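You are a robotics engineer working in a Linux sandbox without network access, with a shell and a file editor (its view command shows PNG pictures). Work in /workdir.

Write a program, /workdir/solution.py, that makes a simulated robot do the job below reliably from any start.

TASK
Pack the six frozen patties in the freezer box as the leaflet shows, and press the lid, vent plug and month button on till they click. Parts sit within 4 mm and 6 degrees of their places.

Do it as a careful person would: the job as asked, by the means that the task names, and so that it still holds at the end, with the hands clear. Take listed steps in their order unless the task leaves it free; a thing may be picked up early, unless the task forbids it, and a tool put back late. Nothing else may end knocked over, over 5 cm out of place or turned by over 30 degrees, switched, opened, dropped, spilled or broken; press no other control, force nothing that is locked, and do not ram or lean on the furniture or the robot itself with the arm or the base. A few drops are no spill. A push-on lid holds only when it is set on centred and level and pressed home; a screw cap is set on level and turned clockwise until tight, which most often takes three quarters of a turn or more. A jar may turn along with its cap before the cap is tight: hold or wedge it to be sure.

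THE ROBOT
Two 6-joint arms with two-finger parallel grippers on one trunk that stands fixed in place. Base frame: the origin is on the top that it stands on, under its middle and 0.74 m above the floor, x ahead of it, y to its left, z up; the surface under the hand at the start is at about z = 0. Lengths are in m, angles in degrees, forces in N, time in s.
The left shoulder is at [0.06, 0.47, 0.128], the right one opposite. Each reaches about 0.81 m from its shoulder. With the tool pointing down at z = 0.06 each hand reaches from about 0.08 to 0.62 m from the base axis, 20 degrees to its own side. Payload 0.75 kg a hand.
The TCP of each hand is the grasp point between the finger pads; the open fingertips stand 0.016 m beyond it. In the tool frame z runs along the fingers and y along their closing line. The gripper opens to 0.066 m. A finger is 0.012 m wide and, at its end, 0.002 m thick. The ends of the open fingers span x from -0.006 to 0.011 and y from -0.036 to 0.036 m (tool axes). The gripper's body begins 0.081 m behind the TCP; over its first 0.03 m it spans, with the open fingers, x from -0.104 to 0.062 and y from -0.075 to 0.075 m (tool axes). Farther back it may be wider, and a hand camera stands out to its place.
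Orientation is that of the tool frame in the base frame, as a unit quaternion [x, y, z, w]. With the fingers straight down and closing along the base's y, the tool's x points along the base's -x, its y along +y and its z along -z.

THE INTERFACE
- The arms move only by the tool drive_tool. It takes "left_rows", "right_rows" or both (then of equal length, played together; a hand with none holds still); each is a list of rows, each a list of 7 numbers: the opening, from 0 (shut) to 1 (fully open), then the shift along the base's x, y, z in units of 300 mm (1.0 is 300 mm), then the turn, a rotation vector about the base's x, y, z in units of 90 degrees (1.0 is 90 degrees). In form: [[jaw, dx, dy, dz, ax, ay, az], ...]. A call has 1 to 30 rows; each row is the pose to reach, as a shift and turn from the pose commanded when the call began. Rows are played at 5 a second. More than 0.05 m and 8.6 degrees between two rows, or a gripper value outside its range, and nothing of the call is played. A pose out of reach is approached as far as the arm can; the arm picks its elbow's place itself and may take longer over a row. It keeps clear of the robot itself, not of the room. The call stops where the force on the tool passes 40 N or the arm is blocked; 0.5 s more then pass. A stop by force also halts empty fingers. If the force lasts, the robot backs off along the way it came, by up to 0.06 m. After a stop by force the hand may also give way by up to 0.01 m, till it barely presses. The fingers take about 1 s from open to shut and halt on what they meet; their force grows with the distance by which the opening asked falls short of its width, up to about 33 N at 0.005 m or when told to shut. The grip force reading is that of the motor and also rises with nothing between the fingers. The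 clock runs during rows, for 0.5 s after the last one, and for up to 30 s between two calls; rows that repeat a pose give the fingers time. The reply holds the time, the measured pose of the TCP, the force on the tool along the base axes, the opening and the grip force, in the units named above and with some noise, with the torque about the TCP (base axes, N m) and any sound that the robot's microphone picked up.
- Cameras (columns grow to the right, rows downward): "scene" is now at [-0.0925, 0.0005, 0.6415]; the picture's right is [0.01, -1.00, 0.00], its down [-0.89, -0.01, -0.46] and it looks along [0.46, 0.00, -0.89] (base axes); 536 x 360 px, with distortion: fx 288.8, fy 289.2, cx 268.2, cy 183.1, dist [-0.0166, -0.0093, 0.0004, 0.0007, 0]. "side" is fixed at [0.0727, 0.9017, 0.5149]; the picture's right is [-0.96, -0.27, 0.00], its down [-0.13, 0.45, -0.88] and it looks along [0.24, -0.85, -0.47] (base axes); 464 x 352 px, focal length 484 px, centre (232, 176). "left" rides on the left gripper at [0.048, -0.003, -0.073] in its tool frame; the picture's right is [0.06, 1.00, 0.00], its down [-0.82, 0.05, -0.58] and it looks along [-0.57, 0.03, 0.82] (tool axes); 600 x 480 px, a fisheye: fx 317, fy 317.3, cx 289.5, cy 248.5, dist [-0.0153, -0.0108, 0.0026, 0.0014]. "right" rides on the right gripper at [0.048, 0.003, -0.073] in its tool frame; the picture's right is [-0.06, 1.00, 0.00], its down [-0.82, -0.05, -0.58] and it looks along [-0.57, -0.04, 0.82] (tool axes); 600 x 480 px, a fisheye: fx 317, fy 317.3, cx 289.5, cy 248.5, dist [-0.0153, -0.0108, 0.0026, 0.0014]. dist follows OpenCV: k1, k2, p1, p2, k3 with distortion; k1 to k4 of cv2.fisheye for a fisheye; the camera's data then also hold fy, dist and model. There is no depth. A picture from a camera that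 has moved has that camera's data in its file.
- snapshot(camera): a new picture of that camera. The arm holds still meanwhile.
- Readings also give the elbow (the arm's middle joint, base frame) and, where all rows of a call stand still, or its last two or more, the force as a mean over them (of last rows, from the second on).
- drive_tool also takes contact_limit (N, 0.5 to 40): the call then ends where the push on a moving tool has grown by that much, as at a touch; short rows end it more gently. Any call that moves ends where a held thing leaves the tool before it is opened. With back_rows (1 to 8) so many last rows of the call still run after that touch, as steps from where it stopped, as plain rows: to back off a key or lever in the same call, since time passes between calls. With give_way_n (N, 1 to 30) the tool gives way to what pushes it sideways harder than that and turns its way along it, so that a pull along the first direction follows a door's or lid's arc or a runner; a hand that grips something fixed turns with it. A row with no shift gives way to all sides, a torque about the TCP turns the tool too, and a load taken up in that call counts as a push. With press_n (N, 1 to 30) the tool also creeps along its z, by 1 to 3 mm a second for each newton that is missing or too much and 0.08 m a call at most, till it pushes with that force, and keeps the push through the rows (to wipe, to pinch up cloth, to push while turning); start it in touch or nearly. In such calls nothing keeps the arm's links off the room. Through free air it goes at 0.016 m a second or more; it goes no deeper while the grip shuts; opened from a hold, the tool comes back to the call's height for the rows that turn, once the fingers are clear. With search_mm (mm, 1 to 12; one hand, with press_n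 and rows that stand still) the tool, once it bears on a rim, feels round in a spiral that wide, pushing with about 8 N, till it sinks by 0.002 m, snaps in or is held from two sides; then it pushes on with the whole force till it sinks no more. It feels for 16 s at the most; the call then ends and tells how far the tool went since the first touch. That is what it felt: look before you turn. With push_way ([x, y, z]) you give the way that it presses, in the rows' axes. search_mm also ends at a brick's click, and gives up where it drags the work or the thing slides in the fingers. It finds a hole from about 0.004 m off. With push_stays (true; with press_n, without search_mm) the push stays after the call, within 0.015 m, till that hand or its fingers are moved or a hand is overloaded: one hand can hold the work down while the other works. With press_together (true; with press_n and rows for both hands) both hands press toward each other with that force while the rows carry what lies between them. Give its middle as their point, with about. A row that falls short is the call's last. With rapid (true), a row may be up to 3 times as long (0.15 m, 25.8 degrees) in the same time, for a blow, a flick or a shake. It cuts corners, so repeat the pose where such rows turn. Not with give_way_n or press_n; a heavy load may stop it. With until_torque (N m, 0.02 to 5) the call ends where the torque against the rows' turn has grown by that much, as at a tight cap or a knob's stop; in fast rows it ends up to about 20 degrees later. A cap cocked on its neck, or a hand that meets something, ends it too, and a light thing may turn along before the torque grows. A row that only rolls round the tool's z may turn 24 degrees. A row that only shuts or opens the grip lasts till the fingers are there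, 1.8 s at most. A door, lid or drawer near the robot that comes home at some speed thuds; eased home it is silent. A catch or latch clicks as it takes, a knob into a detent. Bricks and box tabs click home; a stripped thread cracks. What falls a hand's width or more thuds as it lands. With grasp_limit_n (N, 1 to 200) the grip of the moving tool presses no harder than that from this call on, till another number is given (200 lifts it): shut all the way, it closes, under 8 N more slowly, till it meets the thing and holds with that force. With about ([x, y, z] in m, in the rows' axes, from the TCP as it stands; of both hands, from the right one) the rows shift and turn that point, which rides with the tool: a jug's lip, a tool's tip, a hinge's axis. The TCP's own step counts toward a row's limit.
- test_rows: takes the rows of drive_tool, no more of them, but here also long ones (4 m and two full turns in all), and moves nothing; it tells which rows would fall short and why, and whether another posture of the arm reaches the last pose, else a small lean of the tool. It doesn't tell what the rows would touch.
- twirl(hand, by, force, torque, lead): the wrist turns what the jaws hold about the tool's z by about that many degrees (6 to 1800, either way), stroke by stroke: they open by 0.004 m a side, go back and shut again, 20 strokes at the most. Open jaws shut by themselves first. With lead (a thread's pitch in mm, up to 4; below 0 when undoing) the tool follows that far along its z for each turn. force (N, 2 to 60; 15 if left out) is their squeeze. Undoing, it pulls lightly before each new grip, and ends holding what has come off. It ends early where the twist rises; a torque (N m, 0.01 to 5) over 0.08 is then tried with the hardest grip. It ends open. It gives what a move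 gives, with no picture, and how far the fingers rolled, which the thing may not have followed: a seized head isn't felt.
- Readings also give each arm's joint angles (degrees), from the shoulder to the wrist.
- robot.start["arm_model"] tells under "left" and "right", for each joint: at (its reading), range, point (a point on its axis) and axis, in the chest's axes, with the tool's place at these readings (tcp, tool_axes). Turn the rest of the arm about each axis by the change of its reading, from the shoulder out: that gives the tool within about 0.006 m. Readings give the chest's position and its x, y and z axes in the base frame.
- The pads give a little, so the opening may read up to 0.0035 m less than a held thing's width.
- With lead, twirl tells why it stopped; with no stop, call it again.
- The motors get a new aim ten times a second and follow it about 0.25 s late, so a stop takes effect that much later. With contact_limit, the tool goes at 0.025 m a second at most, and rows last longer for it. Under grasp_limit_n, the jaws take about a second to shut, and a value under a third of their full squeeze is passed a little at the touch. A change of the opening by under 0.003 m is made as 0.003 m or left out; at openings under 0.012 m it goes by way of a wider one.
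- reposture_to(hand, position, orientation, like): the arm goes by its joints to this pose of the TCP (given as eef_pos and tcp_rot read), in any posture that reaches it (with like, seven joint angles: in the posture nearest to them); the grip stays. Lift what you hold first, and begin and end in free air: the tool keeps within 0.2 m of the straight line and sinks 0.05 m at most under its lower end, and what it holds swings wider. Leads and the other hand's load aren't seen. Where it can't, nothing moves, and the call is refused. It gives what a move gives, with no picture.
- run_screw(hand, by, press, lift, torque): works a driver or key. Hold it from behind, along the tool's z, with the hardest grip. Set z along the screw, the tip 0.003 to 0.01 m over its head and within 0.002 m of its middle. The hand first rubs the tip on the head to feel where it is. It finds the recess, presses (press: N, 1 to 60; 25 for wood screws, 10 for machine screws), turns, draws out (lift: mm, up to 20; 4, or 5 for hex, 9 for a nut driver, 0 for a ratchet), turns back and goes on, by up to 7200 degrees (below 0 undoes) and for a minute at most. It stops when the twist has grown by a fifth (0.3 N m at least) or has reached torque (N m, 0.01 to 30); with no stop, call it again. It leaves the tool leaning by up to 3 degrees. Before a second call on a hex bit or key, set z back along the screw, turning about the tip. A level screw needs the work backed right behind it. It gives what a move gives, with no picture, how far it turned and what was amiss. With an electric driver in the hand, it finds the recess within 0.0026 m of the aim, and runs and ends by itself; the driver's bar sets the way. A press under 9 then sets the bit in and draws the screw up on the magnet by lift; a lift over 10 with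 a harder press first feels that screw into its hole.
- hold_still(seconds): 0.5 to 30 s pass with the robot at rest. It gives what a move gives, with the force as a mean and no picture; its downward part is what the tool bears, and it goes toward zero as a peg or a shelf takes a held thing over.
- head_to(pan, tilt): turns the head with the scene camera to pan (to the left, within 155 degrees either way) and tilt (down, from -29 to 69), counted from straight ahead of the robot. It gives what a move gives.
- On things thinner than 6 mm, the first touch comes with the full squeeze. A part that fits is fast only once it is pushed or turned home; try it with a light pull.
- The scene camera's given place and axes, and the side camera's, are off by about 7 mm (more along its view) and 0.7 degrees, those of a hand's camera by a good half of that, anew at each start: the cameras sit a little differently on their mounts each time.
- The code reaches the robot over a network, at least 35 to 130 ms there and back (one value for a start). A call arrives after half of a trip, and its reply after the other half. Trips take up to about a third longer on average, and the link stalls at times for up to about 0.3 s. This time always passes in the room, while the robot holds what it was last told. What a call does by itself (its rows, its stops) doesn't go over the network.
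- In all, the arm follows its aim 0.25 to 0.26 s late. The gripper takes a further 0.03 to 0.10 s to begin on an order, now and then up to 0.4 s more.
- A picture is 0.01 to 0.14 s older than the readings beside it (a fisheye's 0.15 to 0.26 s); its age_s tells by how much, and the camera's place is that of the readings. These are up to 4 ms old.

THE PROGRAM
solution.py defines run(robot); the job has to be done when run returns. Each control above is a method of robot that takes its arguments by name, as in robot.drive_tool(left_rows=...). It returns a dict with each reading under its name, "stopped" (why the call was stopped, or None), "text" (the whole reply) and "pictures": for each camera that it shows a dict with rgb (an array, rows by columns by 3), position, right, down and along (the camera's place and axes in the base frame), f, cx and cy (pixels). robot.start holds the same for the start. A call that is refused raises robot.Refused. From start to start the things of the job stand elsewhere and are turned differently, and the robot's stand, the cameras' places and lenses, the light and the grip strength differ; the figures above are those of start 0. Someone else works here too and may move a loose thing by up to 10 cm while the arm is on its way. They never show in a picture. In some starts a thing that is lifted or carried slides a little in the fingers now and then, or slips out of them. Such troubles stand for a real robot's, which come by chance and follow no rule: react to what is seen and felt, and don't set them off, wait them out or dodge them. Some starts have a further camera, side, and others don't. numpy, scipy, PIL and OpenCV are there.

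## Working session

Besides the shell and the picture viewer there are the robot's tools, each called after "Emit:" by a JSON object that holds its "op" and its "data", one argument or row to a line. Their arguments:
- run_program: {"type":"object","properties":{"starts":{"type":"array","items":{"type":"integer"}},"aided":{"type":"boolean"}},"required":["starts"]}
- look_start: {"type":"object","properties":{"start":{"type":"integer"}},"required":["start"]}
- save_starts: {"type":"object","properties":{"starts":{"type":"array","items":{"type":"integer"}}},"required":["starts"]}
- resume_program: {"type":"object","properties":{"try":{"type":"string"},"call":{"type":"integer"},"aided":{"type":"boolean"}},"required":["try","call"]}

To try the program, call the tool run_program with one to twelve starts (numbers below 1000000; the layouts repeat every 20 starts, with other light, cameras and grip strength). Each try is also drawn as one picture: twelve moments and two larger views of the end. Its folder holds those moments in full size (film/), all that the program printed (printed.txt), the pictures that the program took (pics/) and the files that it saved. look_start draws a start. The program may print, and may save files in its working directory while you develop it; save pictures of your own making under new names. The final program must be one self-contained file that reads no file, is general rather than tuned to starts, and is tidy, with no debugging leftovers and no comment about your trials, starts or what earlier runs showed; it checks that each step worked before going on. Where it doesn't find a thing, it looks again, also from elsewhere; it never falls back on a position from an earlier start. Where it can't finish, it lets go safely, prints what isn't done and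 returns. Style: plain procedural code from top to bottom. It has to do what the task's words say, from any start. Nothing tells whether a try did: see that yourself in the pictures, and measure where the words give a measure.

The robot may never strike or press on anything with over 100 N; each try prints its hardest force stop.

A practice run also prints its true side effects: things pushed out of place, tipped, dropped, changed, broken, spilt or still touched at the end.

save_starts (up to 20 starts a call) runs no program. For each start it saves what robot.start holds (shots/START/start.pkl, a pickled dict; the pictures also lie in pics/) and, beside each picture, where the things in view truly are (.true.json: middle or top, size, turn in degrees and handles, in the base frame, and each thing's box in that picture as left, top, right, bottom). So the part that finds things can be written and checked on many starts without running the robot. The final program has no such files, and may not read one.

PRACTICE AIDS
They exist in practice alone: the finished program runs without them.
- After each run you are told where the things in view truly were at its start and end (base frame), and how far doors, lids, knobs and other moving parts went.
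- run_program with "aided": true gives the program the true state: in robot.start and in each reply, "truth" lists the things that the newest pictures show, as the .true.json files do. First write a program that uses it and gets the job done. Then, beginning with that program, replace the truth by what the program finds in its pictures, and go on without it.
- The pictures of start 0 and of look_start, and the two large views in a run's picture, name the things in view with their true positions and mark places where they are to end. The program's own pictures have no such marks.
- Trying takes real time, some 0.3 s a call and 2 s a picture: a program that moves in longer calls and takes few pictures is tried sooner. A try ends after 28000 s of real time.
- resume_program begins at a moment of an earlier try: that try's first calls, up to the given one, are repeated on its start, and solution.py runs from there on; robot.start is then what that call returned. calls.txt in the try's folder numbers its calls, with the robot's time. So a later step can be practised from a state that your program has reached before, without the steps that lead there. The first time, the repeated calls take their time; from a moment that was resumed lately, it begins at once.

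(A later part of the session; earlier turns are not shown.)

```bash
cd /workdir && cat src/b_edges.py
```

```text
# ---------------------------------------------------------------- edge models
# An edge point is a row: place (3), the normals of the two faces that meet there (3 + 3), and its look.

WHITE, GROOVE, BLUE, SPOT, CLEAR, TOP, BLACK, GLINT, ROUND = range(9)
STEP, LINE, ANY = range(3)
# look: weights of red, green and blue; shape of the profile; judged by hue alone; an outline only;
# the contrast that counts half; scatter in pixels
LOOKS = np.array([
    [0.0, 0.0, 1.0, STEP, 0, 1, 0.20, 0.5],
    [-0.33, -0.33, -0.33, LINE, 0, 0, 0.03, 1.2],
    [-1.0, 0.0, 1.0, STEP, 0, 1, 0.30, 0.5],
    [1.0, 0.0, -1.0, STEP, 0, 0, 0.50, 0.4],
    [-1.0, 0.0, 1.0, STEP, 1, 1, 0.07, 0.7],
    [0.33, 0.33, 0.33, STEP, 0, 0, 0.08, 1.0],
    [-0.33, -0.33, -0.33, STEP, 0, 0, 0.30, 0.5],
    [-1.0, 0.0, 1.0, LINE, 1, 0, 0.025, 0.7],
    [0.0, 0.0, 0.0, ANY, 0, 1, 0.20, 0.8],
])


def line_edge(a, b, first, second, look, step=0.004, trim=0.003):
    a, b = np.array(a, float), np.array(b, float)
    length = norm(b - a)
    count = max(2, int((length - 2 * trim) / step + 1.41))
    share = np.linspace(trim / length, 1 - trim / length, count)[:, None]
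    return np.c_[a + (b - a) * share, np.tile(np.r_[first, second, look], (count, 1))]


def square_edge(cx, cy, hx, hy, z, face, look, trim=0.003):
    sides = []
    for s in (1, -1):
        sides.append(line_edge([cx + s * hx, cy - hy, z], [cx + s * hx, cy + hy, z], face, [s, 0, 0], look, trim=trim))
        sides.append(line_edge([cx - hx, cy + s * hy, z], [cx + hx, cy + s * hy, z], face, [0, s, 0], look, trim=trim))
    return np.vstack(sides)


def upright_edges(cx, cy, hx, hy, z0, z1, look):
    return np.vstack([line_edge([cx + a * hx, cy + b * hy, z0], [cx + a * hx, cy + b * hy, z1], [a, 0, 0], [0, b, 0], look)
                      for a in (1, -1) for b in (1, -1)])


def circle_edge(cx, cy, radius, z, face, look, count=36):
    turn = np.arange(count) * 2 * np.pi / count
    out = np.c_[np.cos(turn), np.sin(turn), np.zeros(count)]
    return np.c_[out * radius + [cx, cy, z], np.tile(face, (count, 1)), out, np.full(count, look)]


# Sizes of the parts. A rack's and a round part's origin is the middle of its underside,
# the box's the middle of its rim and the lid's the middle of its top face.
BOX_X, BOX_Y, BOX_HEIGHT, BOX_WALL = 0.086, 0.055, 0.073, 0.003
RACK_X, RACK_Y, RACK_HEIGHT, RACK_PLATE = 0.0815, 0.0505, 0.022, 0.004
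RING_X, RING_RADIUS = 0.0435, 0.0305
LID_X, LID_Y, LID_DEPTH, LID_HANDLE = 0.09, 0.059, 0.011, 0.018
PEG_X = {"plug": -0.0544, "button": 0.0544}
SPOT_RADIUS = {"plug": 0.015, "button": 0.021}
RADIUS = {"patty": 0.0266, "plug": 0.012, "button": 0.018}
HEIGHT = {"patty": 0.016, "plug": 0.0145, "button": 0.0145}


def rack_model():
    edges = [square_edge(0, 0, RACK_X, RACK_Y, RACK_PLATE, UP, WHITE, 0.01),
             square_edge(0, 0, RACK_X, RACK_Y, 0, -UP, WHITE, 0.01),
             square_edge(0, 0, 0.0037, 0.0275, RACK_HEIGHT, UP, TOP, 0.002)]
    solids = [block(0, 0, 0.004, 0.028, 0, RACK_HEIGHT)]
    for a in (1, -1):
        edges.append(circle_edge(a * RING_X, 0, RING_RADIUS, RACK_PLATE + 0.0005, UP, GROOVE))
        for b in (1, -1):
            post = (a * (RACK_X - 0.004), b * (RACK_Y - 0.004), 0.004, 0.004)
            edges += [square_edge(*post, RACK_HEIGHT, UP, WHITE, 0.002), upright_edges(*post, RACK_PLATE, RACK_HEIGHT, WHITE)]
            solids.append(block(*post, 0, RACK_HEIGHT))
    return {"edges": np.vstack(edges), "solids": solids + [block(0, 0, RACK_X, RACK_Y, 0, RACK_PLATE)]}


def lid_model():
    edges = [square_edge(0, 0, LID_X, LID_Y, 0, UP, BLUE), square_edge(0, 0, LID_X, LID_Y, -LID_DEPTH, -UP, BLUE)]
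    edges += [circle_edge(PEG_X[kind], 0, SPOT_RADIUS[kind], 0, UP, SPOT, 32) for kind in PEG_X]
    return {"edges": np.vstack(edges),
            "solids": [block(0, 0, 0.007, 0.025, 0, LID_HANDLE), block(0, 0, LID_X, LID_Y, -LID_DEPTH, 0)]}


def box_model():
    edges = [square_edge(0, 0, BOX_X, BOX_Y, 0, UP, CLEAR, 0.006),
             square_edge(0, 0, BOX_X, BOX_Y, -BOX_HEIGHT, -UP, CLEAR, 0.006),
             upright_edges(0, 0, BOX_X - 0.0006, BOX_Y - 0.0006, -BOX_HEIGHT, 0, CLEAR),
             square_edge(0, 0, BOX_X - 0.0012, BOX_Y - 0.0012, 0, UP, GLINT, 0.006)]
    return {"edges": np.vstack(edges), "solids": []}


def round_model(kind):
    edges = [circle_edge(0, 0, RADIUS[kind], HEIGHT[kind], UP, ROUND, 60), circle_edge(0, 0, RADIUS[kind], 0, -UP, ROUND, 60)]
    return {"edges": np.vstack(edges), "solids": [drum(0, 0, RADIUS[kind], 0, HEIGHT[kind])]}


def finger_model(opening):
    near, far = [0.008, 0, 0.016], [-0.0023, 0, 0.016]
    lines = [(near, far, [0, -1, 1]), (far, [-0.0207, 0.0051, -0.035], [-1, -1, 0]),
             ([0.008, 0.0008, 0.016], [0.0136, 0.0163, -0.015], [0, 1, 1])]
    edges = []
    for side in (1, -1):
        for a, b, out in lines:
            a, b = (np.array([a, b]) + [0, opening / 2, 0]) * [1, side, 1]
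            along = (b - a) / norm(b - a)
            face = np.cross(along, np.array(out) * [1, side, 1])
            out = np.cross(face, along)
            face *= np.sign(face @ ([0.048, 0, -0.073] - a))
            edges.append(line_edge(a, b, face / norm(face), out / norm(out), BLACK, 0.0016, 0.002))
    return {"edges": np.vstack(edges), "solids": []}


MODELS = {"rack": rack_model(), "lid": lid_model(), "box": box_model(), **{kind: round_model(kind) for kind in RADIUS}}


# ---------------------------------------------------------------- fitting a model to a picture


def edges_in_view(pic, pose, model, covers):
    """The model's edge points that the camera sees when the thing has this pose in the camera's frame."""
    edges = model["edges"]
    eye = inv(pose)[:3, 3]
    sight = eye - edges[:, :3]
    first, second = (sight * edges[:, 3:6]).sum(1) > 0, (sight * edges[:, 6:9]).sum(1) > 0
    outline = LOOKS[edges[:, 9].astype(int), 5] > 0
    edges, outline = edges[np.where(outline, first != second, first)], outline[np.where(outline, first != second, first)]
    ok = np.ones(len(edges), bool)
    beside = edges[:, :3] + 0.0006 * (edges[:, 3:6] + edges[:, 6:9])
    for planes in model["solids"]:
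        ok &= ~blocked(planes, eye, beside, np.where(outline, 2.0, 1.0))
    points = mapped(pose, edges[:, :3])
    return edges[ok & ~hidden(covers, points) & in_picture(pic, project(pic, points))]


def edge_geometry(pic, pose, edges):
    """Pixels, outward normals, and how the pixels move with a small twist of the thing."""
    points, tiny = edges[:, :3], 1e-5
    uv = project(pic, mapped(pose, points))
    rate = np.stack([project(pic, mapped(pose, points + tiny * axis)) - uv for axis in np.eye(3)], -1) / tiny
    along = np.einsum("nij,nj->ni", rate, np.cross(edges[:, 3:6], edges[:, 6:9]))
    normal = np.c_[-along[:, 1], along[:, 0]] / (norm(along, axis=1)[:, None] + 1e-9)
    outward = edges[:, 3:6] * LOOKS[edges[:, 9].astype(int), 5:6] + edges[:, 6:9]
    normal *= np.sign(np.einsum("ni,nij,nj->n", normal, rate, outward))[:, None]
    return uv, normal, np.concatenate([rate, np.cross(points[:, None, :], rate)], -1)


def contrast(inner, middle, outer, looks):
    """How strongly colours taken across an edge show the edge's look, in units of that look's contrast."""
    shape, hue = looks[..., 3], looks[..., 4] > 0
    level = np.maximum(inner.mean(-1), outer.mean(-1)) + 15
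    a, m, b = ((c * looks[..., :3]).sum(-1) / np.where(hue, c.mean(-1) + 15, 1.0) for c in (inner, middle, outer))
    raw = np.where(shape == STEP, a - b, np.where(shape == LINE, m - np.maximum(a, b), norm(inner - outer, axis=-1)))
    return raw, np.maximum(raw / np.where(hue, 1.0, level) / looks[..., 6], 0)


def edge_peaks(pic, uv, normal, looks, reach):
    """For each edge point the likeliest places along its normal (pixels), and their weights."""
    steps = np.arange(-reach - 3, reach + 3.01, 0.5)
    along = np.c_[-normal[:, 1], normal[:, 0]][:, None]
    spots = uv[:, None] + steps[None, :, None] * normal[:, None]
    colours = sum(sample(smooth(pic), spots + k * along) for k in (-2.4, -0.8, 0.8, 2.4)) / 4
    centre = np.arange(6, len(steps) - 6)
    half = np.where(looks[:, 3] == LINE, 6, 3)[:, None]
    rows = np.arange(len(uv))[:, None]
    raw, strength = contrast(colours[rows, centre - half], colours[:, centre], colours[rows, centre + half], looks[:, None])
    before, here, after = raw[:, :-2], raw[:, 1:-1], raw[:, 2:]
    weight = ((here >= before) & (here > after)) * (strength ** 2 / (1 + strength ** 2))[:, 1:-1]
    place = steps[centre[1:-1]] + 0.25 * np.clip((before - after) / np.minimum(before - 2 * here + after, -1e-9), -1, 1)
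    best = np.argsort(-weight, axis=1)[:, :4]
    return place[rows, best], weight[rows, best]


def search_edges(pic, pose, model, covers, span, turn):
    """The best match on a grid of level shifts (up to span) and turns (up to turn degrees)."""
    edges = edges_in_view(pic, pose, model, covers)
    edges = edges[::len(edges) // 120 + 1]
    if len(edges) < 8:
        return pose
    looks = LOOKS[edges[:, 9].astype(int)]
    grid = np.arange(-span, span + 1e-9, max(0.0015, span / 14))
    shifts = np.stack(np.meshgrid(grid, grid, [0.0]), -1).reshape(-1, 1, 3)
    best_score, best_pose = -1.0, pose
    for yaw in np.linspace(-turn, turn, 2 * int(np.ceil(turn / 2)) + 1):
        turned = pose @ frame(yaw=yaw)
        normal = edge_geometry(pic, turned, edges)[1]
        uv = project(pic, mapped(turned, edges[:, :3] + shifts))
        strength = contrast(*(sample(smooth(pic, 1.6), uv + k * normal) for k in (-4, 0, 4)), looks)[1]
        score = (strength ** 2 / (1 + strength ** 2)).mean(1)
        if score.max() > best_score:
            best_score, best_pose = score.max(), turned @ frame(*shifts[score.argmax(), 0])
    return best_pose


def fit_edges(pic, pose, model, covers, expected, cov):
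    """Draws the model from pose onto the picture's edges, under a prior round the expected pose.

    Gives the pose in the camera's frame, the share of edge points that found their edge, their
    number, and the information that the edges alone hold about the pose; None if too little shows.
    """
    prior = inv(cov)
    for reach, widths, starts in ((12, (4, 3, 3, 2, 2, 1.5, 1.2, 1.2), 48), (5, (1.5, 1.2, 1.0), 1), (4, (1.0, 1.0), 1)):
        edges = edges_in_view(pic, pose, model, covers)
        if len(edges) < 12:
            return None
        looks = LOOKS[edges[:, 9].astype(int)]
        uv, normal, rate = edge_geometry(pic, pose, edges)
        rate = np.einsum("ni,nij->nj", normal, rate)
        place, weight = edge_peaks(pic, uv, normal, looks, reach)
        offset = untwist(inv(expected) @ pose)
        spread = np.linalg.cholesky(inv(prior + rate.T @ rate / len(rate) / 9.0))
        tries = np.random.default_rng(0).normal(size=(starts, 6)) @ spread.T
        tries[0] = 0
        for width in widths:
            near = weight * np.exp(-0.5 * ((place - (tries @ rate.T)[:, :, None]) / width) ** 2)
            found = near.sum(2)
            aim = (near * place).sum(2) / (found + 1e-9)
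            trust = found / (found + 0.3) / (looks[:, 7] ** 2 + (0.4 * width) ** 2) / 5
            info = (rate.T * trust[:, None]) @ rate
            tries = np.linalg.solve(info + prior, ((trust * aim) @ rate - prior @ offset)[..., None])[..., 0]
        away = tries + offset
        best = np.argmax(np.minimum(found, 1).sum(1) - 0.5 * ((away @ prior) * away).sum(1))
        pose = pose @ twist(tries[best])
    return {"pose": pose, "share": np.mean(found[best] > 0.3), "count": len(edges), "info": info[best],
            "edges": edges, "found": found[best]}
```

```bash
cd /workdir && cat dev/kin.py dev/probe_lib.py dev/u.py dev/t1.py
```

```text
from vis0 import *
IDX=[0,1,3,4,5,6]
def fk(m,q):
    T=np.eye(4); ax=[];pt=[]
    for i,a in zip(IDX,q):
        u=np.array(m['axis'][i]); u=u/np.linalg.norm(u); p=np.array(m['point'][i])+[0,0,.128]
        ax.append(T[:3,:3]@u); pt.append(app(T,p))
        M=np.eye(4); M[:3,:3]=Rot.from_rotvec(u*(a-np.radians(m['at'][i]))).as_matrix(); M[:3,3]=p-M[:3,:3]@p; T=T@M
    E=np.eye(4); E[:3,:3]=Rot.from_matrix(np.array(m['tool_axes']).T).as_matrix(); E[:3,3]=np.array(m['tcp'])+[0,0,.128]; T=T@E
    return T,np.array([np.r_[np.cross(a,T[:3,3]-p),a] for a,p in zip(ax,pt)]).T
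def ik(m,T,q):
    q=q.copy()
    for _ in range(8):
        A,J=fk(m,q); q+=np.linalg.solve(J,np.r_[T[:3,3]-A[:3,3],Rot.from_matrix(T[:3,:3]@A[:3,:3].T).as_rotvec()])
    return q
import numpy as np, pickle, cv2
from scipy.spatial.transform import Rotation as Rot
S={}
def down(yaw=0,pitch=0):
    return Rot.from_euler('z',yaw,degrees=True)*Rot.from_euler('y',180-pitch,degrees=True)
def pose(h): 
    r=S['r']; return np.array(r[h+'_eef_pos']),Rot.from_quat(r[h+'_tcp_rot'])
def call(robot,**k):
    r=robot.drive_tool(**k); S['r']=r
    if r['stopped']: print('STOP',r['stopped'])
    return r
def move(robot,h,p=None,R=None,jaw=None,step=0.03,extra=1,**k):
    p0,R0=pose(h)
    if jaw is not None: S[h]=jaw
    d=np.zeros(3) if p is None else np.array(p)-p0
    w=np.zeros(3) if R is None else (R*R0.inv()).as_rotvec(degrees=True)
    n=int(max(1,np.ceil(np.linalg.norm(d)/step),np.ceil(np.linalg.norm(w)/7)))
    rows=[[S.get(h,1.0),*(d*(i+1)/n/0.3),*(w*(i+1)/n/90)] for i in range(n)]
    rows+= [rows[-1]]*extra
    return call(robot,**{h+'_rows':[[float(x) for x in r] for r in rows]},**k)
def snap(robot,c,name):
    r=robot.snapshot(camera=c); r['last']={k:v for k,v in S['r'].items() if k!='pictures'}
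    pickle.dump(r,open(name+'.pkl','wb'))
    return r
def show(h,tag=''):
    r=S['r'];p,R=pose(h)
    print(tag,r['time_s'],np.round(p,4),np.round((R*down().inv()).as_euler('xyz',degrees=True),2),'F',r[h+'_ft_force'],'op',r[h+'_opening'],r[h+'_gripper_force'],'J',r[h+'_joint angles'])
def truth(r,name): return [t for t in r['truth'] if t['name']==name]
import pickle,cv2,numpy as np,glob,os,json
from scipy.spatial.transform import Rotation as Rot
def L(run,n): return pickle.load(open(f'/workdir/runs/{run}/{n}.pkl','rb'))
def pic(r): return list(r['pictures'].values())[0]
def gam(im,g=0.6): return (255*(im/255.)**g).astype(np.uint8)
def tile(ims,n,s=1.0,out='/workdir/v.png'):
    h=max(i.shape[0] for i in ims); w=max(i.shape[1] for i in ims)
    W=np.zeros((h*((len(ims)+n-1)//n),w*n,3),np.uint8)
    for k,i in enumerate(ims): W[(k//n)*h:(k//n)*h+i.shape[0],(k%n)*w:(k%n)*w+i.shape[1]]=i
    if s!=1: W=cv2.resize(W,None,fx=s,fy=s,interpolation=cv2.INTER_CUBIC if s>1 else cv2.INTER_AREA)
    cv2.imwrite(out,W[:,:,::-1])
def camT(p):
    R=np.array([p['right'],p['down'],p['along']]).T
    U,_,V=np.linalg.svd(R); T=np.eye(4); T[:3,:3]=U@V; T[:3,3]=p['position']; return T
def toolT(r,h):
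    T=np.eye(4); T[:3,:3]=Rot.from_quat(r[h+'_tcp_rot']).as_matrix(); T[:3,3]=r[h+'_eef_pos']; return T
def app(T,P): return np.asarray(P)@T[:3,:3].T+T[:3,3]
inv=np.linalg.inv
def proj(p,P):
    x,y,z=P[...,0],P[...,1],P[...,2]
    k=p.get('dist',[0]*5)
    if p.get('model')=='fisheye':
        r=np.hypot(x,y)+1e-12; t=np.arctan2(r,z); t2=t*t
        d=t*(1+t2*(k[0]+t2*(k[1]+t2*(k[2]+t2*k[3]))))/r
        a,b=x*d,y*d
    else:
        a,b=x/z,y/z; r2=a*a+b*b; g=1+r2*(k[0]+r2*(k[1]+r2*k[4]))
        a,b=a*g+2*k[2]*a*b+k[3]*(r2+2*a*a),b*g+k[2]*(r2+2*b*b)+2*k[3]*a*b
    return np.stack([p['f']*a+p['cx'],p.get('fy',p['f'])*b+p['cy']],-1)
def rect(p,Tco,o,ax,ay,nx,ny,res):
    g=np.array(o)+np.arange(nx)[None,:,None]*res*np.array(ax)+np.arange(ny)[:,None,None]*res*np.array(ay)
    uv=proj(p,app(Tco,g)).astype(np.float32)
    return cv2.remap(p['rgb'],uv[...,0],uv[...,1],cv2.INTER_CUBIC)
def grid(im,step,col=(0,255,0)):
    im=im.copy()
    im[::step,::2]=col; im[::2,::step]=col
    return im
def unproj(p,uv):
    uv=np.asarray(uv,float); a=(uv[...,0]-p['cx'])/p['f']; b=(uv[...,1]-p['cy'])/p.get('fy',p['f']); k=p.get('dist',[0]*5)
    if p.get('model')=='fisheye':
        d=np.hypot(a,b)+1e-12; t=d.copy()
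        for _ in range(6): t2=t*t; t=d/(1+t2*(k[0]+t2*(k[1]+t2*(k[2]+t2*k[3]))))
        return np.stack([a/d*np.sin(t),b/d*np.sin(t),np.cos(t)],-1)
    v=np.stack([a,b,np.ones_like(a)],-1)
    for _ in range(6):
        e=uv-proj(p,v); v[...,0]+=e[...,0]/p['f']; v[...,1]+=e[...,1]/p['f']
    return v/np.linalg.norm(v,axis=-1,keepdims=True)
def samp(im,uv): return cv2.remap(im,uv[...,0].astype(np.float32),uv[...,1].astype(np.float32),cv2.INTER_LINEAR,borderMode=cv2.BORDER_REPLICATE)
import sys; sys.path.insert(0,'/workdir/dev')
from u import *
np.set_printoptions(suppress=True,linewidth=170)
for f in ['a_geom','b_edges']: exec(open(f'/workdir/src/{f}.py').read())
def overlay(p,r,s=2,g=.7):
    im=cv2.resize(gam(p['rgb'],g),None,fx=s,fy=s,interpolation=cv2.INTER_CUBIC)
    if r:
        for u,w in zip(project(p,mapped(r['pose'],r['edges'][:,:3])),r['found']): cv2.circle(im,tuple(np.round(u*s+(s-1)/2).astype(int)),1,(0,255,0) if w>.3 else (255,0,255),-1)
    return im
if __name__=='__main__':
  import time
  D=pickle.load(open('cal1.pkl','rb'))
  for k,v in D.items():
    if v['name']=='patty rack' and k[2]>1: continue
    kind={'freezer box':'box','freezer box lid':'lid','patty rack':'rack'}[v['name']]
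    Two=v['Two']@frame(z={'box':BOX_HEIGHT,'lid':LID_DEPTH,'rack':0}[kind]); p=v['p']; t=time.time()
    T0=v['Tct']@inv(v['Twt'])@Two; cov=[(v['Tct'],gripper_solids(.066))]
    T=search_edges(p,T0,MODELS[kind],cov,.025,6)
    r=fit_edges(p,T,MODELS[kind],cov,T0,np.diag(np.array([.02,.02,.005,.04,.04,.1])**2)); v['r']=r
    Tt=Two@inv(r['pose'])@v['Tct']; g=gap(Tt,v['Twt'])
    print(k,kind,'%.2f %d'%(r['share'],r['count']),np.round(g[:3]*1e3,1),np.round(np.degrees(g[3:]),2),'%.2fs'%(time.time()-t))
```

```bash
cd /workdir && cat dev/vis0.py | sed -n 1,200p; cat dev/an2.py; cat solution.py
```

```text
import sys; sys.path.insert(0,'/workdir/dev')
from u import *
from scipy.spatial import ConvexHull
np.set_printoptions(suppress=True,linewidth=170)
UP=np.array([0,0,1.])
def frame(p=(0,0,0),yaw=0):
    T=np.eye(4); T[:3,:3]=Rot.from_euler('z',yaw,degrees=True).as_matrix(); T[:3,3]=p; return T
def twist(d):
    T=np.eye(4); T[:3,:3]=Rot.from_rotvec(d[3:6]).as_matrix(); T[:3,3]=d[:3]; return T
def untwist(T): return np.r_[T[:3,3],Rot.from_matrix(T[:3,:3]).as_rotvec()]
def hull(P): return np.unique(np.round(ConvexHull(P).equations,7),axis=0)
def block(x0,x1,y0,y1,z0,z1): return hull(np.array([[x,y,z] for x in (x0,x1) for y in (y0,y1) for z in (z0,z1)]))
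def hits(H,eye,P,far=0.985):
    a=H[:,:3]@eye+H[:,3]; b=(P-eye)@H[:,:3].T
    t=-a/np.where(abs(b)<1e-12,1e-12,b)
    return np.maximum(np.where(b<0,t,-9).max(1),0)<np.minimum(np.where(b>=0,t,99).min(1),far)
def fingers(w,m=0.0015):
    o=[]
    for s in (1,-1):
        for P in ([[.008,0,.016],[-.0023,0,.016],[.008,.002,.016],[-.0023,.002,.016],[-.0207,.005,-.035],[-.0207,.02,-.035],[.0136,.0163,-.015],[.0136,0,-.015],[.016,0,-.035],[.016,.02,-.035]],
                  [[x,y,z] for x,z in [(.016,-.026),(.027,-.036),(.029,-.046),(.024,-.085),(-.028,-.085),(-.028,-.048),(-.0207,-.035)] for y in (.003,.023)]):
            H=hull((np.array(P)+[0,w/2,0])*[1,s,1]); H[:,3]-=m; o.append(H)
    o.append(block(-.11,.028,-.09,.09,-.12,-.079))
    return o
def seg(a,b,n1,n2,kind,step=.004,trim=.003):
    a,b=np.array(a,float),np.array(b,float); Ln=np.linalg.norm(b-a); n=max(2,int((Ln-2*trim)/step+0.4137)+1)
    t=np.linspace(trim/Ln,1-trim/Ln,n)[:,None]
    return np.c_[a+(b-a)*t,np.tile(np.r_[n1,n2,kind],(n,1))]
def rect4(cx,cy,hx,hy,z,n1,kind,step=.004,trim=.003):
    o=[]
    for s in (1,-1):
        o.append(seg([cx+s*hx,cy-hy,z],[cx+s*hx,cy+hy,z],n1,[s,0,0],kind,step,trim))
        o.append(seg([cx-hx,cy+s*hy,z],[cx+hx,cy+s*hy,z],n1,[0,s,0],kind,step,trim))
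    return np.vstack(o)
def uprights(cx,cy,hx,hy,z0,z1,kind,step=.004,trim=.003):
    return np.vstack([seg([cx+a*hx,cy+b*hy,z0],[cx+a*hx,cy+b*hy,z1],[a,0,0],[0,b,0],kind,step,trim) for a in (1,-1) for b in (1,-1)])
def ring(cx,cy,r,z,n1,kind,n=36):
    a=np.arange(n)*2*np.pi/n; d=np.c_[np.cos(a),np.sin(a),0*a]
    return np.c_[d*r+[cx,cy,z],np.tile(n1,(n,1)),d,np.full(n,kind)]
# kind: rgb weights, shape(0 step,1 valley,2 any), silhouette only, level, sigma
KINDS={0:((0,0,1),0,1,.25,.5),1:((.33,.33,.33),1,0,.04,1.2),2:((-1,0,1),0,1,.3,.5),3:((1,0,-1),0,0,.4,.4),4:((-.6,0,1),0,1,.06,.6),5:((.33,.33,.33),0,0,.1,1.),6:((-.33,-.33,-.33),0,0,.4,.5),7:((-.33,-.33,-.33),1,0,.04,.8)}
def visible(p,Tco,E,own,hide):
    eye=inv(Tco)[:3,3]; v=eye-E[:,:3]
    f1=(v*E[:,3:6]).sum(1)>0; f2=(v*E[:,6:9]).sum(1)>0
    sil=np.array([KINDS[int(k)][2] for k in E[:,9]])>0
    ok=np.where(sil,f1!=f2,f1)
    for H in own: ok&=~hits(H,eye,E[:,:3])
    Pc=app(Tco,E[:,:3])
    for Tcx,Hs in hide:
        Ti=inv(Tcx); Q=app(Ti,Pc)
        for H in Hs: ok&=~hits(H,Ti[:3,3],Q,1.0)
    uv=proj(p,Pc); h,w=p['rgb'].shape[:2]
    ok&=(uv[:,0]>4)&(uv[:,0]<w-5)&(uv[:,1]>4)&(uv[:,1]<h-5)
    if p.get('model')=='fisheye': ok&=np.hypot(uv[:,0]-p['cx'],uv[:,1]-p['cy'])<315
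    return ok
def geom(p,Tco,E):
    P=E[:,:3]; f=lambda X:proj(p,app(Tco,X)); uv=f(P)
    t=f(P+np.cross(E[:,3:6],E[:,6:9])*1e-5)-uv; t/=np.linalg.norm(t,axis=1)[:,None]+1e-12
    n=np.c_[-t[:,1],t[:,0]]
    sil=np.array([KINDS[int(k)][2] for k in E[:,9]])[:,None]
    n*=np.sign(((f(P+(E[:,3:6]*sil+E[:,6:9])*1e-5)-uv)*n).sum(1))[:,None]
    G=np.stack([(f(P+a*1e-5)-uv)*1e5 for a in np.eye(3)],-1)
    J=np.concatenate([G,np.cross(P[:,None,:],G)],-1)
    return uv,n,J
def prep(p):
    if 'b' not in p: p['b']=cv2.GaussianBlur(p['rgb'].astype(np.float32),(0,0),.7)
    return p['b']
def profiles(p,uv,n,kinds,R,ds=.5):
    b=prep(p); s=np.arange(-R-2.5,R+2.51,ds); t=np.c_[-n[:,1],n[:,0]]
    U=uv[:,None]+s[None,:,None]*n[:,None]
    C=sum(samp(b,U+a*t[:,None]) for a in (-2,-.7,.7,2))/4
    W=np.array([KINDS[int(k)][0] for k in kinds]); sh=np.array([KINDS[int(k)][1] for k in kinds])[:,None]; lev=np.array([KINDS[int(k)][3] for k in kinds])[:,None]
    c=(C*W[:,None]).sum(2); m=C.mean(2)
    k=int(2.5/ds); h=int(1.5/ds); N=len(s); sl=lambda a,o:a[:,k+o:N-k+o]
    norm=np.maximum(sl(m,-k),sl(m,k))+15
    r=np.where(sh==0,sl(c,-h)-sl(c,h),np.minimum(sl(c,-k),sl(c,k))-sl(c,0))
    pk=np.zeros_like(r); i=(r[:,1:-1]>=r[:,:-2])&(r[:,1:-1]>r[:,2:])
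    q=np.maximum(r/norm/lev,0); pk[:,1:-1]=i*(q*q/(1+q*q))[:,1:-1]
    off=np.zeros_like(r); off[:,1:-1]=np.clip(.5*(r[:,:-2]-r[:,2:])/np.minimum(r[:,:-2]-2*r[:,1:-1]+r[:,2:],-1e-6),-.5,.5)*ds
    return s[k:N-k]+off,pk
def coarse(p,Tco,E,span,turn,step):
    uv,n,J=geom(p,Tco,E); b=cv2.GaussianBlur(prep(p),(0,0),2.0)
    g=np.arange(-span,span+1e-9,step); D=np.stack(np.meshgrid(g,g,np.radians(turn)),-1).reshape(-1,3)
    U=uv[None]+np.einsum('nij,hj->hni',J[:,:,[0,1,5]],D)
    W=np.array([KINDS[int(k)][0] for k in E[:,9]],np.float32); lev=np.array([KINDS[int(k)][3] for k in E[:,9]])
    a,c=samp(b,U-3*n),samp(b,U+3*n)
    q=np.maximum(((a-c)*W).sum(2)/(np.maximum(a.mean(2),c.mean(2))+15)/lev,0)
    sc=(q*q/(1+q*q)).mean(1); d=D[sc.argmax()]
    return Tco@twist([d[0],d[1],0,0,0,d[2]])
def fit(p,Tco,E,own,hide,sig,scales=(6,4,2.5,1.5,1,1)):
    T0=Tco.copy(); Wp=np.diag(1/np.array(sig)**2)
    for sc in scales:
        e=E[visible(p,Tco,E,own,hide)]
        if len(e)<6: return Tco,None
        uv,n,J=geom(p,Tco,e); Jn=np.einsum('ni,nij->nj',n,J)
        s,pk=profiles(p,uv,n,e[:,9],int(3*sc+1)); d=np.zeros(6); d0=untwist(inv(T0)@Tco)
        sg=np.array([KINDS[int(k)][4] for k in e[:,9]])
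        for _ in range(4):
            w=pk*np.exp(-.5*((s-(Jn@d)[:,None])/sc)**2); W=w.sum(1); y=(w*s).sum(1)/(W+1e-9)
            c=W/(W+.3)/(sg**2+(sc*.4)**2)/4
            A=Jn.T@(Jn*c[:,None])+Wp; d=np.linalg.solve(A,Jn.T@(c*y)-Wp@d0)
        Tco=Tco@twist(d)
    return Tco,dict(e=e,uv=uv+n*y[:,None],n=n,w=W/(W+.3),res=y-Jn@d,cov=inv(A),score=np.minimum(W,1).mean())
def overlay(p,info,Tco,s=2,g=.7):
    im=cv2.resize(gam(p['rgb'],g),None,fx=s,fy=s,interpolation=cv2.INTER_CUBIC)
    if info:
        for u,w in zip(proj(p,app(Tco,info['e'][:,:3])),info['w']): cv2.circle(im,tuple(np.round(u*s+(s-1)/2).astype(int)),1,(0,255,0) if w>.4 else (255,0,255),-1)
    return im
def finger_edges(w):
    o=[]
    for s in (1,-1):
        m=np.array([1,s,1]); f=lambda P:(np.array(P)+[0,w/2,0])*m
        for a,b,out,st,tr in [([.008,0,.016],[-.0023,0,.016],[0,-1,1],.0013,.0015),([-.0023,0,.016],[-.0207,.0051,-.035],[-1,-1,0],.002,.003),([.008,.0008,.016],[.0136,.0163,-.015],[0,1,1],.0016,.002)]:
            t=f(b)-f(a); out=np.array(out)*m; t/=np.linalg.norm(t); out=out-t*(out@t); out/=np.linalg.norm(out); n1=np.cross(t,out)
            n1*=np.sign(n1@(np.array([.048,0,-.073])-f(a)))
            o.append(seg(f(a),f(b),n1,out,6,st,tr))
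    return np.vstack(o)
def mount(p,Tct,w):
    E=finger_edges(w); uv,n,J=geom(p,Tct,E)
    G=np.stack(np.meshgrid(np.arange(-.014,.0141,.001),np.arange(-.012,.0121,.001),np.arange(-.02,.0201,.002)),-1).reshape(-1,1,3)
    U=proj(p,app(Tct,E[None,::3,:3]+G)); b=np.log(cv2.GaussianBlur(prep(p).mean(2),(0,0),2)+10); n=n[::3]
    sc=np.clip(samp(b,U+4*n)-samp(b,U-4*n),0,1).mean(1)
    return fit(p,Tct@frame(G[sc.argmax(),0]),E,[],[],[.01]*3+[.001]*3,(3,2,1.5,1,1))
RACK=dict(hx=.0815,hy=.0505,t=.003,post=.008,H=.022,rx=.043,rr=.031,rz=.005,fx=.004,fy=.027,fz=.020)
def rack_model(q=RACK):
    E=[rect4(0,0,q['hx'],q['hy'],q['t'],UP,0,trim=.01),rect4(0,0,q['hx'],q['hy'],0,-UP,0,trim=.01),rect4(0,0,q['fx'],q['fy'],q['fz'],UP,5,trim=.002)]
    own=[block(-q['fx'],q['fx'],-q['fy'],q['fy'],0,q['fz'])]
    h=q['post']/2
    for a in (1,-1):
        E.append(ring(a*q['rx'],0,q['rr'],q['rz'],UP,1))
        for b in (1,-1):
            cx,cy=a*(q['hx']-h),b*(q['hy']-h)
            E+=[rect4(cx,cy,h,h,q['H'],UP,0,trim=.002),uprights(cx,cy,h,h,.004,q['H'],0)]
            own.append(block(cx-h,cx+h,cy-h,cy+h,0,q['H']))
    return np.vstack(E),own
LID=dict(hx=.09,hy=.059,t=.011,xr=-.055,rr=.016,xy=.052,ry=.022)
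def lid_model(q=LID):
    return np.vstack([rect4(0,0,q['hx'],q['hy'],q['t'],UP,2),rect4(0,0,q['hx'],q['hy'],0,-UP,2),ring(q['xr'],0,q['rr'],q['t'],UP,3,24),ring(q['xy'],0,q['ry'],q['t'],UP,3,24)]),[block(-.007,.007,-.025,.025,0,.029)]
BOX=dict(hx=.086,hy=.055,H=.073,fx=.083,fy=.052,fz=.003)
def box_model(q=BOX):
    return np.vstack([rect4(0,0,q['hx'],q['hy'],q['H'],UP,4,trim=.006),rect4(0,0,q['hx'],q['hy'],0,-UP,4,trim=.006),uprights(0,0,q['hx']-.001,q['hy']-.001,0,q['H'],4),rect4(0,0,q['fx'],q['fy'],q['fz'],UP,7,trim=.006)]),[]
from kin import *
am,log=pickle.load(open('/workdir/runs/005_start0/log.pkl','rb'))
for h in ('left','right'):
    X=[];Y=[];Q=[];tags=[]
    for e in log:
        r=e['r']
        if e['h']!=h: continue
        q0=np.radians(np.array(r[h+'_joint angles'])[IDX]); T=toolT(r,h); q=ik(am[h],T,q0)
        C=np.eye(4); C[:3,:3]=Rot.from_quat(e['cq']).as_matrix(); C[:3,3]=e['cp']; qc=ik(am[h],C,q0)
        J=fk(am[h],q)[1]; X.append(q-qc); Y.append(J.T@np.r_[r[h+'_ft_force'],r[h+'_moment']]); Q.append(q); tags.append(e['tag'])
    X=np.array(X);Y=np.array(Y);Q=np.array(Q)
    dq=np.diff(Q,axis=0)
    for j in range(6):
        k,c=np.polyfit(X[:,j],Y[:,j],1); x=np.degrees(X[1:,j]); d=np.degrees(dq[:,j])
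        print(h,j,'k %.1f c %.2f res %.3f'%(k,c,(Y[:,j]-k*X[:,j]-c).std()),'tau range',np.round(np.percentile(Y[:,j],[3,97]),2),'lag up %.2f+-%.2f (%d) down %.2f+-%.2f (%d)'%(x[d>.15].mean(),x[d>.15].std(),(d>.15).sum(),x[d<-.15].mean(),x[d<-.15].std(),(d<-.15).sum()), 'tau up %.2f+-%.2f down %.2f+-%.2f'%(Y[1:,j][d>.15].mean(),Y[1:,j][d>.15].std(),Y[1:,j][d<-.15].mean(),Y[1:,j][d<-.15].std()))
D=pickle.load(open('cal2.pkl','rb'))
from scipy.optimize import least_squares
for R in ['004_start0','004_start20']:
  for h in ['left','right']:
    it=[v for k,v in D.items() if k[:2]==(R,h) and v['name']=='patty rack']
    for v in it:
        v['q']=ik(am[h],v['Twt'],np.radians(np.array(v['J'])[IDX])); v['Tt']=v['Two']@inv(v['T'])@v['Tct']
    def res(x,mode):
        o=[]
        for v in it:
            T=fk(am[h],v['q']+x[:6]*(mode>0))[0]@twist(x[6:12])
            T[:3,3]+=x[12:15]; T[:3,:3]=Rot.from_rotvec(x[15:18]).as_matrix()@T[:3,:3]
            o+=[(T[:3,3]-v['Tt'][:3,3])/.0003,Rot.from_matrix(T[:3,:3]@v['Tt'][:3,:3].T).as_rotvec()/.003]
        return np.r_[np.concatenate(o),x/np.r_[[.02]*6,[.003]*3,[.03]*3,([.001]*3+[.003]*3 if mode else [.01]*3+[.05]*3)]]
    for mode in (0,1):
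        s=least_squares(res,np.zeros(18),args=(mode,)); r=s.fun[:-18].reshape(-1,6); x=s.x
        print(R,h,mode,'rms mm',np.round(r[:,:3].std(0)*.3,2),'deg',np.round(np.degrees(r[:,3:].std(0)*.003),2),'dq',np.round(np.degrees(x[:6]),2),'tool',np.round(x[6:9]*1e3,1),np.round(np.degrees(x[9:12]),2),'w',np.round(x[12:15]*1e3,1),np.round(np.degrees(x[15:]),2))
import numpy as np, pickle, cv2
from scipy.spatial.transform import Rotation as Rot
S={}
def down(yaw=0,pitch=0):
    return Rot.from_euler('z',yaw,degrees=True)*Rot.from_euler('y',180-pitch,degrees=True)
def pose(h): 
    r=S['r']; return np.array(r[h+'_eef_pos']),Rot.from_quat(r[h+'_tcp_rot'])
def call(robot,**k):
    r=robot.drive_tool(**k); S['r']=r
    if r['stopped']: print('STOP',r['stopped'])
    return r
def move(robot,h,p=None,R=None,jaw=None,step=0.03,extra=1,**k):
    p0,R0=pose(h)
    if jaw is not None: S[h]=jaw
    d=np.zeros(3) if p is None else np.array(p)-p0
    w=np.zeros(3) if R is None else (R*R0.inv()).as_rotvec(degrees=True)
    n=int(max(1,np.ceil(np.linalg.norm(d)/step),np.ceil(np.linalg.norm(w)/7)))
    rows=[[S.get(h,1.0),*(d*(i+1)/n/0.3),*(w*(i+1)/n/90)] for i in range(n)]
    rows+= [rows[-1]]*extra
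    return call(robot,**{h+'_rows':[[float(x) for x in r] for r in rows]},**k)
def snap(robot,c,name):
    r=robot.snapshot(camera=c); r['last']={k:v for k,v in S['r'].items() if k!='pictures'}
    pickle.dump(r,open(name+'.pkl','wb'))
    return r
def show(h,tag=''):
    r=S['r'];p,R=pose(h)
    print(tag,r['time_s'],np.round(p,4),np.round((R*down().inv()).as_euler('xyz',degrees=True),2),'F',r[h+'_ft_force'],'op',r[h+'_opening'],r[h+'_gripper_force'],'J',r[h+'_joint angles'])
def truth(r,name): return [t for t in r['truth'] if t['name']==name]
def run(robot):
    S['r']=robot.start
    log=[]
    C={h:list(pose(h)) for h in ('left','right')}
    def rel(h,ds,tag,jaw=1.0,**k):
        rows=[[jaw,*(np.array(d[:3])/0.3),*(np.array(d[3:] if len(d)>3 else [0,0,0])/90)] for d in ds]
        r=call(robot,**{h+'_rows':[[float(x) for x in r] for r in rows]},**k)
        d=ds[-1]; C[h][0]=C[h][0]+np.array(d[:3])
        if len(d)>3: C[h][1]=Rot.from_rotvec(d[3:],degrees=True)*C[h][1]
        log.append(dict(tag=tag,h=h,cp=C[h][0].copy(),cq=C[h][1].as_quat(),r={k:v for k,v in r.items() if k not in('truth','pictures')}))
    def goto(h,p,R,tag,**k):
        d=np.r_[np.array(p)-C[h][0],(R*C[h][1].inv()).as_rotvec(degrees=True)]
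        n=int(max(1,np.ceil(np.linalg.norm(d[:3])/.025),np.ceil(np.linalg.norm(d[3:])/7)))
        rel(h,[d*(i+1)/n for i in range(n)],tag,**k)
    goto('right',[0.25,-0.25,0.2],down(0),'go')
    rng=np.random.default_rng(0)
    for h,s in (('left',1),('right',-1)):
        goto(h,[0.16,0.0,0.15],down(0),'go')
        goto(h,[0.16,0.0,0.11],down(0),'go')
        for a in range(3):
            for sg in (1,-1):
                for i in range(8): rel(h,[np.eye(3)[a]*sg*0.0015],f'st{a}{sg}')
        for i in range(10): rel(h,[[0,0,-0.004],[0,0,-0.008]],'desc')
        for i in range(3): rel(h,[[0,0,0.015],[0,0,0.03]],'asc')
        for i in range(8):
            p=np.array([0.16,0,0.11])+rng.uniform(-.02,.02,3)
            goto(h,p,down(0),'rand')
            rel(h,[[0,0,0]]*5,'wait')
            v=np.array([1,1,1,.2e3*1,.2e3,.2e3])*0.008
            rel(h,[v*(-0.75)**k for k in range(10)]+[v*0],'dither')
        goto(h,[0.16,0.0,0.15],down(0),'go')
        goto(h,[0.2,s*0.25,0.2],down(0),'go')
    pickle.dump((robot.start['arm_model'],log),open('log.pkl','wb'))
    h='left'
    a=np.radians(12); w=np.array([0.317,-0.007])+0.054*np.array([-np.sin(a),np.cos(a)])
    move(robot,h,[*w,0.12],down(12),jaw=0.4); move(robot,h,[*w,0.065],down(12)); show(h)
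    move(robot,h,jaw=0,extra=4,grasp_limit_n=15); show(h); print(S['r']['text']); snap(robot,h,'held')
    move(robot,h,[*w,0.08],down(12),step=.005); show(h); print(truth(snap(robot,'scene','s1'),'freezer box'))
    move(robot,h,[0.254,0.0,0.08],down(-90),step=.01); show(h); print(truth(snap(robot,'scene','s2'),'freezer box'))
    move(robot,h,[0.254,0.0,0.06],down(-90),step=.005); show(h)
    move(robot,h,jaw=0.3,extra=3); move(robot,h,[0.254,0,0.15]); show(h)
```

View /workdir/start0/pics/000_scene.png

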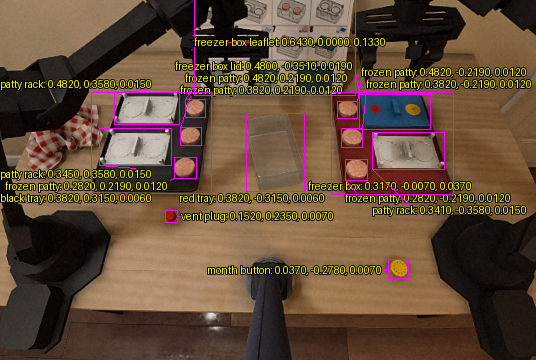

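```bash
cd /workdir && head -60 layouts.txt; nproc; free -g; python3 -c "
import pickle
s=pickle.load(open('shots/0/start.pkl','rb'))
print(s.keys()); print(s['arm_model']); print({k:(v.keys()) for k,v in s['pictures'].items()})"
```

```text
--- 0
   freezer box [0.317, -0.007, 0.037] [0.172, 0.11, 0.073] 12.0 [0.0, 0.073] []
   patty rack [0.345, 0.358, 0.015] [0.163, 0.101, 0.022] -90.0 [0.004, 0.026] []
   frozen patty [0.282, 0.219, 0.012] [0.054, 0.053, 0.016] -90.0 [0.004, 0.02] []
   frozen patty [0.382, 0.219, 0.012] [0.054, 0.053, 0.016] 40.0 [0.004, 0.02] []
   patty rack [0.482, 0.358, 0.015] [0.163, 0.101, 0.022] -90.0 [0.004, 0.026] []
   frozen patty [0.482, 0.219, 0.012] [0.054, 0.053, 0.016] -20.0 [0.004, 0.02] []
   frozen patty [0.282, -0.219, 0.012] [0.054, 0.053, 0.016] 110.0 [0.004, 0.02] []
   patty rack [0.341, -0.358, 0.015] [0.163, 0.101, 0.022] -90.0 [0.004, 0.026] []
   frozen patty [0.382, -0.219, 0.012] [0.054, 0.053, 0.016] 50.0 [0.004, 0.02] []
   frozen patty [0.482, -0.219, 0.012] [0.054, 0.053, 0.016] -180.0 [0.004, 0.02] []
   freezer box lid [0.48, -0.351, 0.019] [0.18, 0.118, 0.029] -90.0 [0.004, 0.033] []
   vent plug [0.152, 0.235, 0.007] [0.024, 0.024, 0.014] -84.0 [0.0, 0.015] []
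   month button [0.037, -0.278, 0.007] [0.036, 0.036, 0.014] 132.0 [0.0, 0.015] []
   red tray [0.382, -0.315, 0.006] [0.27, 0.33, 0.012] -90.0 [0.0, 0.012] []
   black tray [0.382, 0.315, 0.006] [0.27, 0.33, 0.012] -90.0 [0.0, 0.012] []
   freezer box leaflet [0.643, 0.0, 0.133] [0.42, 0.193, 0.265] -90.0 [0.0, 0.265] []
--- 1
   freezer box [0.335, 0.017, 0.037] [0.172, 0.11, 0.073] 137.0 [0.0, 0.073] []
   patty rack [0.295, 0.408, 0.015] [0.163, 0.101, 0.022] -90.0 [0.004, 0.026] []
   frozen patty [0.232, 0.269, 0.012] [0.054, 0.053, 0.016] -90.0 [0.004, 0.02] []
   frozen patty [0.332, 0.269, 0.012] [0.054, 0.053, 0.016] 40.0 [0.004, 0.02] []
   patty rack [0.432, 0.408, 0.015] [0.163, 0.101, 0.022] -90.0 [0.004, 0.026] []
   frozen patty [0.432, 0.269, 0.012] [0.054, 0.053, 0.016] -20.0 [0.004, 0.02] []
   frozen patty [0.232, -0.169, 0.012] [0.054, 0.053, 0.016] 110.0 [0.004, 0.02] []
   patty rack [0.291, -0.308, 0.015] [0.163, 0.101, 0.022] -90.0 [0.004, 0.026] []
   frozen patty [0.332, -0.169, 0.012] [0.054, 0.053, 0.016] 50.0 [0.004, 0.02] []
   frozen patty [0.432, -0.169, 0.012] [0.054, 0.053, 0.016] -180.0 [0.004, 0.02] []
   freezer box lid [0.43, -0.301, 0.019] [0.18, 0.118, 0.029] -90.0 [0.004, 0.033] []
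   vent plug [0.072, 0.282, 0.007] [0.024, 0.024, 0.014] -40.0 [0.0, 0.015] []
   month button [0.028, -0.241, 0.007] [0.036, 0.036, 0.014] -112.0 [0.0, 0.015] []
   red tray [0.332, -0.265, 0.006] [0.27, 0.33, 0.012] -90.0 [0.0, 0.012] []
   freezer box leaflet [0.593, 0.05, 0.133] [0.42, 0.193, 0.265] -90.0 [0.0, 0.265] []
   black tray [0.332, 0.365, 0.006] [0.27, 0.33, 0.012] -90.0 [0.0, 0.012] []
--- 2
   freezer box [0.209, 0.017, 0.037] [0.172, 0.11, 0.073] -8.0 [0.0, 0.073] []
   patty rack [0.295, 0.408, 0.015] [0.163, 0.101, 0.022] -90.0 [0.004, 0.026] []
   frozen patty [0.232, 0.269, 0.012] [0.054, 0.053, 0.016] -90.0 [0.004, 0.02] []
   frozen patty [0.332, 0.269, 0.012] [0.054, 0.053, 0.016] 40.0 [0.004, 0.02] []
   patty rack [0.432, 0.408, 0.015] [0.163, 0.101, 0.022] -90.0 [0.004, 0.026] []
   frozen patty [0.432, 0.269, 0.012] [0.054, 0.053, 0.016] -20.0 [0.004, 0.02] []
   frozen patty [0.232, -0.169, 0.012] [0.054, 0.053, 0.016] 110.0 [0.004, 0.02] []
   patty rack [0.291, -0.308, 0.015] [0.163, 0.101, 0.022] -90.0 [0.004, 0.026] []
   frozen patty [0.332, -0.169, 0.012] [0.054, 0.053, 0.016] 50.0 [0.004, 0.02] []
   frozen patty [0.432, -0.169, 0.012] [0.054, 0.053, 0.016] -180.0 [0.004, 0.02] []
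   freezer box lid [0.43, -0.301, 0.019] [0.18, 0.118, 0.029] -90.0 [0.004, 0.033] []
   vent plug [0.134, 0.306, 0.007] [0.024, 0.024, 0.014] 125.0 [0.0, 0.015] []
   month button [0.082, -0.28, 0.007] [0.036, 0.036, 0.014] -146.0 [0.0, 0.015] []
   red tray [0.332, -0.265, 0.006] [0.27, 0.33, 0.012] -90.0 [0.0, 0.012] []
   freezer box leaflet [0.593, 0.05, 0.133] [0.42, 0.193, 0.265] -90.0 [0.0, 0.265] []
   black tray [0.332, 0.365, 0.006] [0.27, 0.33, 0.012] -90.0 [0.0, 0.012] []
--- 3
   freezer box [0.265, 0.182, 0.037] [0.172, 0.11, 0.073] 43.0 [0.0, 0.073] []
   patty rack [0.294, 0.505, 0.015] [0.163, 0.101, 0.022] -90.0 [0.004, 0.026] []
   frozen patty [0.231, 0.365, 0.012] [0.054, 0.053, 0.016] -90.0 [0.004, 0.02] []
   frozen patty [0.331, 0.366, 0.012] [0.054, 0.053, 0.016] 40.0 [0.004, 0.02] []
   patty rack [0.431, 0.505, 0.015] [0.163, 0.101, 0.022] -90.0 [0.004, 0.026] []
   frozen patty [0.431, 0.366, 0.012] [0.054, 0.053, 0.016] -20.0 [0.004, 0.02] []
   frozen patty [0.233, -0.073, 0.012] [0.054, 0.053, 0.016] 110.0 [0.004, 0.02] []
   patty rack [0.293, -0.211, 0.015] [0.163, 0.101, 0.022] -90.0 [0.004, 0.026] []
2
               total        used        free      shared  buff/cache   available
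Mem:               3           0           3           0           0           3
Swap:              0           0           0
dict_keys(['stopped', 'text', 'time_s', 'left_eef_pos', 'left_tcp_rot', 'left_ft_force', 'left_moment', 'left_opening', 'left_gripper_force', 'left_joint angles', 'left_elbow', 'right_eef_pos', 'right_tcp_rot', 'right_ft_force', 'right_moment', 'right_opening', 'right_gripper_force', 'right_joint angles', 'right_elbow', 'chest position', 'chest axes', 'head pan, tilt', 'pictures', 'arm_model'])
{'left': {'at': [54.08, 28.24, 0.0, 49.32, 0.05, 103.44, 53.78], 'range': [[-175.0, 175.0], [-104.0, 70.0], [0.0, 0.0], [2.0, 178.0], [-175.0, 175.0], [-105.0, 126.0], [-175.0, 175.0]], 'point': [[0.06, 0.47, -0.048], [0.06, 0.47, 0.0], [0.06, 0.47, 0.0], [0.174, 0.3126, 0.2362], [0.2886, 0.1544, 0.2793], [0.3459, 0.0753, 0.3008], [0.3448, 0.0768, 0.1961]], 'axis': [[0.0, 0.0, -1.0], [0.8098, 0.5867, 0.0], [0.0, 0.0, 0.0], [0.8098, 0.5867, 0.0], [-0.5729, 0.7908, -0.2155], [0.8099, 0.5865, -0.0008], [0.0108, -0.0135, 0.9999]], 'slides': [False, False, False, False, False, False, False], 'tcp': [0.3438, 0.078, 0.1011], 'tool_axes': [[-0.9999, 0.0045, 0.0101], [0.0047, 0.9999, 0.0135], [-0.01, 0.0135, -0.9999]]}, 'right': {'at': [49.5, 2.68, 0.0, 73.21, 0.04, 104.87, 49.12], 'range': [[-175.0, 175.0], [-104.0, 70.0], [0.0, 0.0], [2.0, 178.0], [-175.0, 175.0], [-105.0, 126.0], [-175.0, 175.0]], 'point': [[0.06, -0.47, -0.048], [0.06, -0.47, 0.0], [0.06, -0.47, 0.0], [0.1077, -0.4141, 0.2969], [0.2337, -0.2666, 0.3457], [0.2967, -0.1929, 0.3701], [0.2957, -0.1939, 0.2653]], 'axis': [[0.0, 0.0, 1.0], [-0.7605, 0.6494, 0.0], [0.0, 0.0, 0.0], [-0.7605, 0.6494, 0.0], [0.6298, 0.7375, 0.2438], [-0.7606, 0.6493, 0.0007], [-0.0091, -0.0096, -0.9999]], 'slides': [False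, False, False, False, False, False, False], 'tcp': [0.2949, -0.1948, 0.1703], 'tool_axes': [[-0.9999, -0.006, 0.0083], [-0.0061, 0.9999, -0.0095], [-0.0083, -0.0096, -0.9999]]}}
{'scene': dict_keys(['position', 'right', 'down', 'along', 'f', 'cx', 'cy', 'fy', 'dist', 'model', 'age_s', 'rgb']), 'right': dict_keys(['position', 'right', 'down', 'along', 'f', 'cx', 'cy', 'fy', 'dist', 'model', 'age_s', 'rgb']), 'left': dict_keys(['position', 'right', 'down', 'along', 'f', 'cx', 'cy', 'fy', 'dist', 'model', 'age_s', 'rgb']), 'side': dict_keys(['position', 'right', 'down', 'along', 'f', 'cx', 'cy', 'age_s', 'rgb'])}
```

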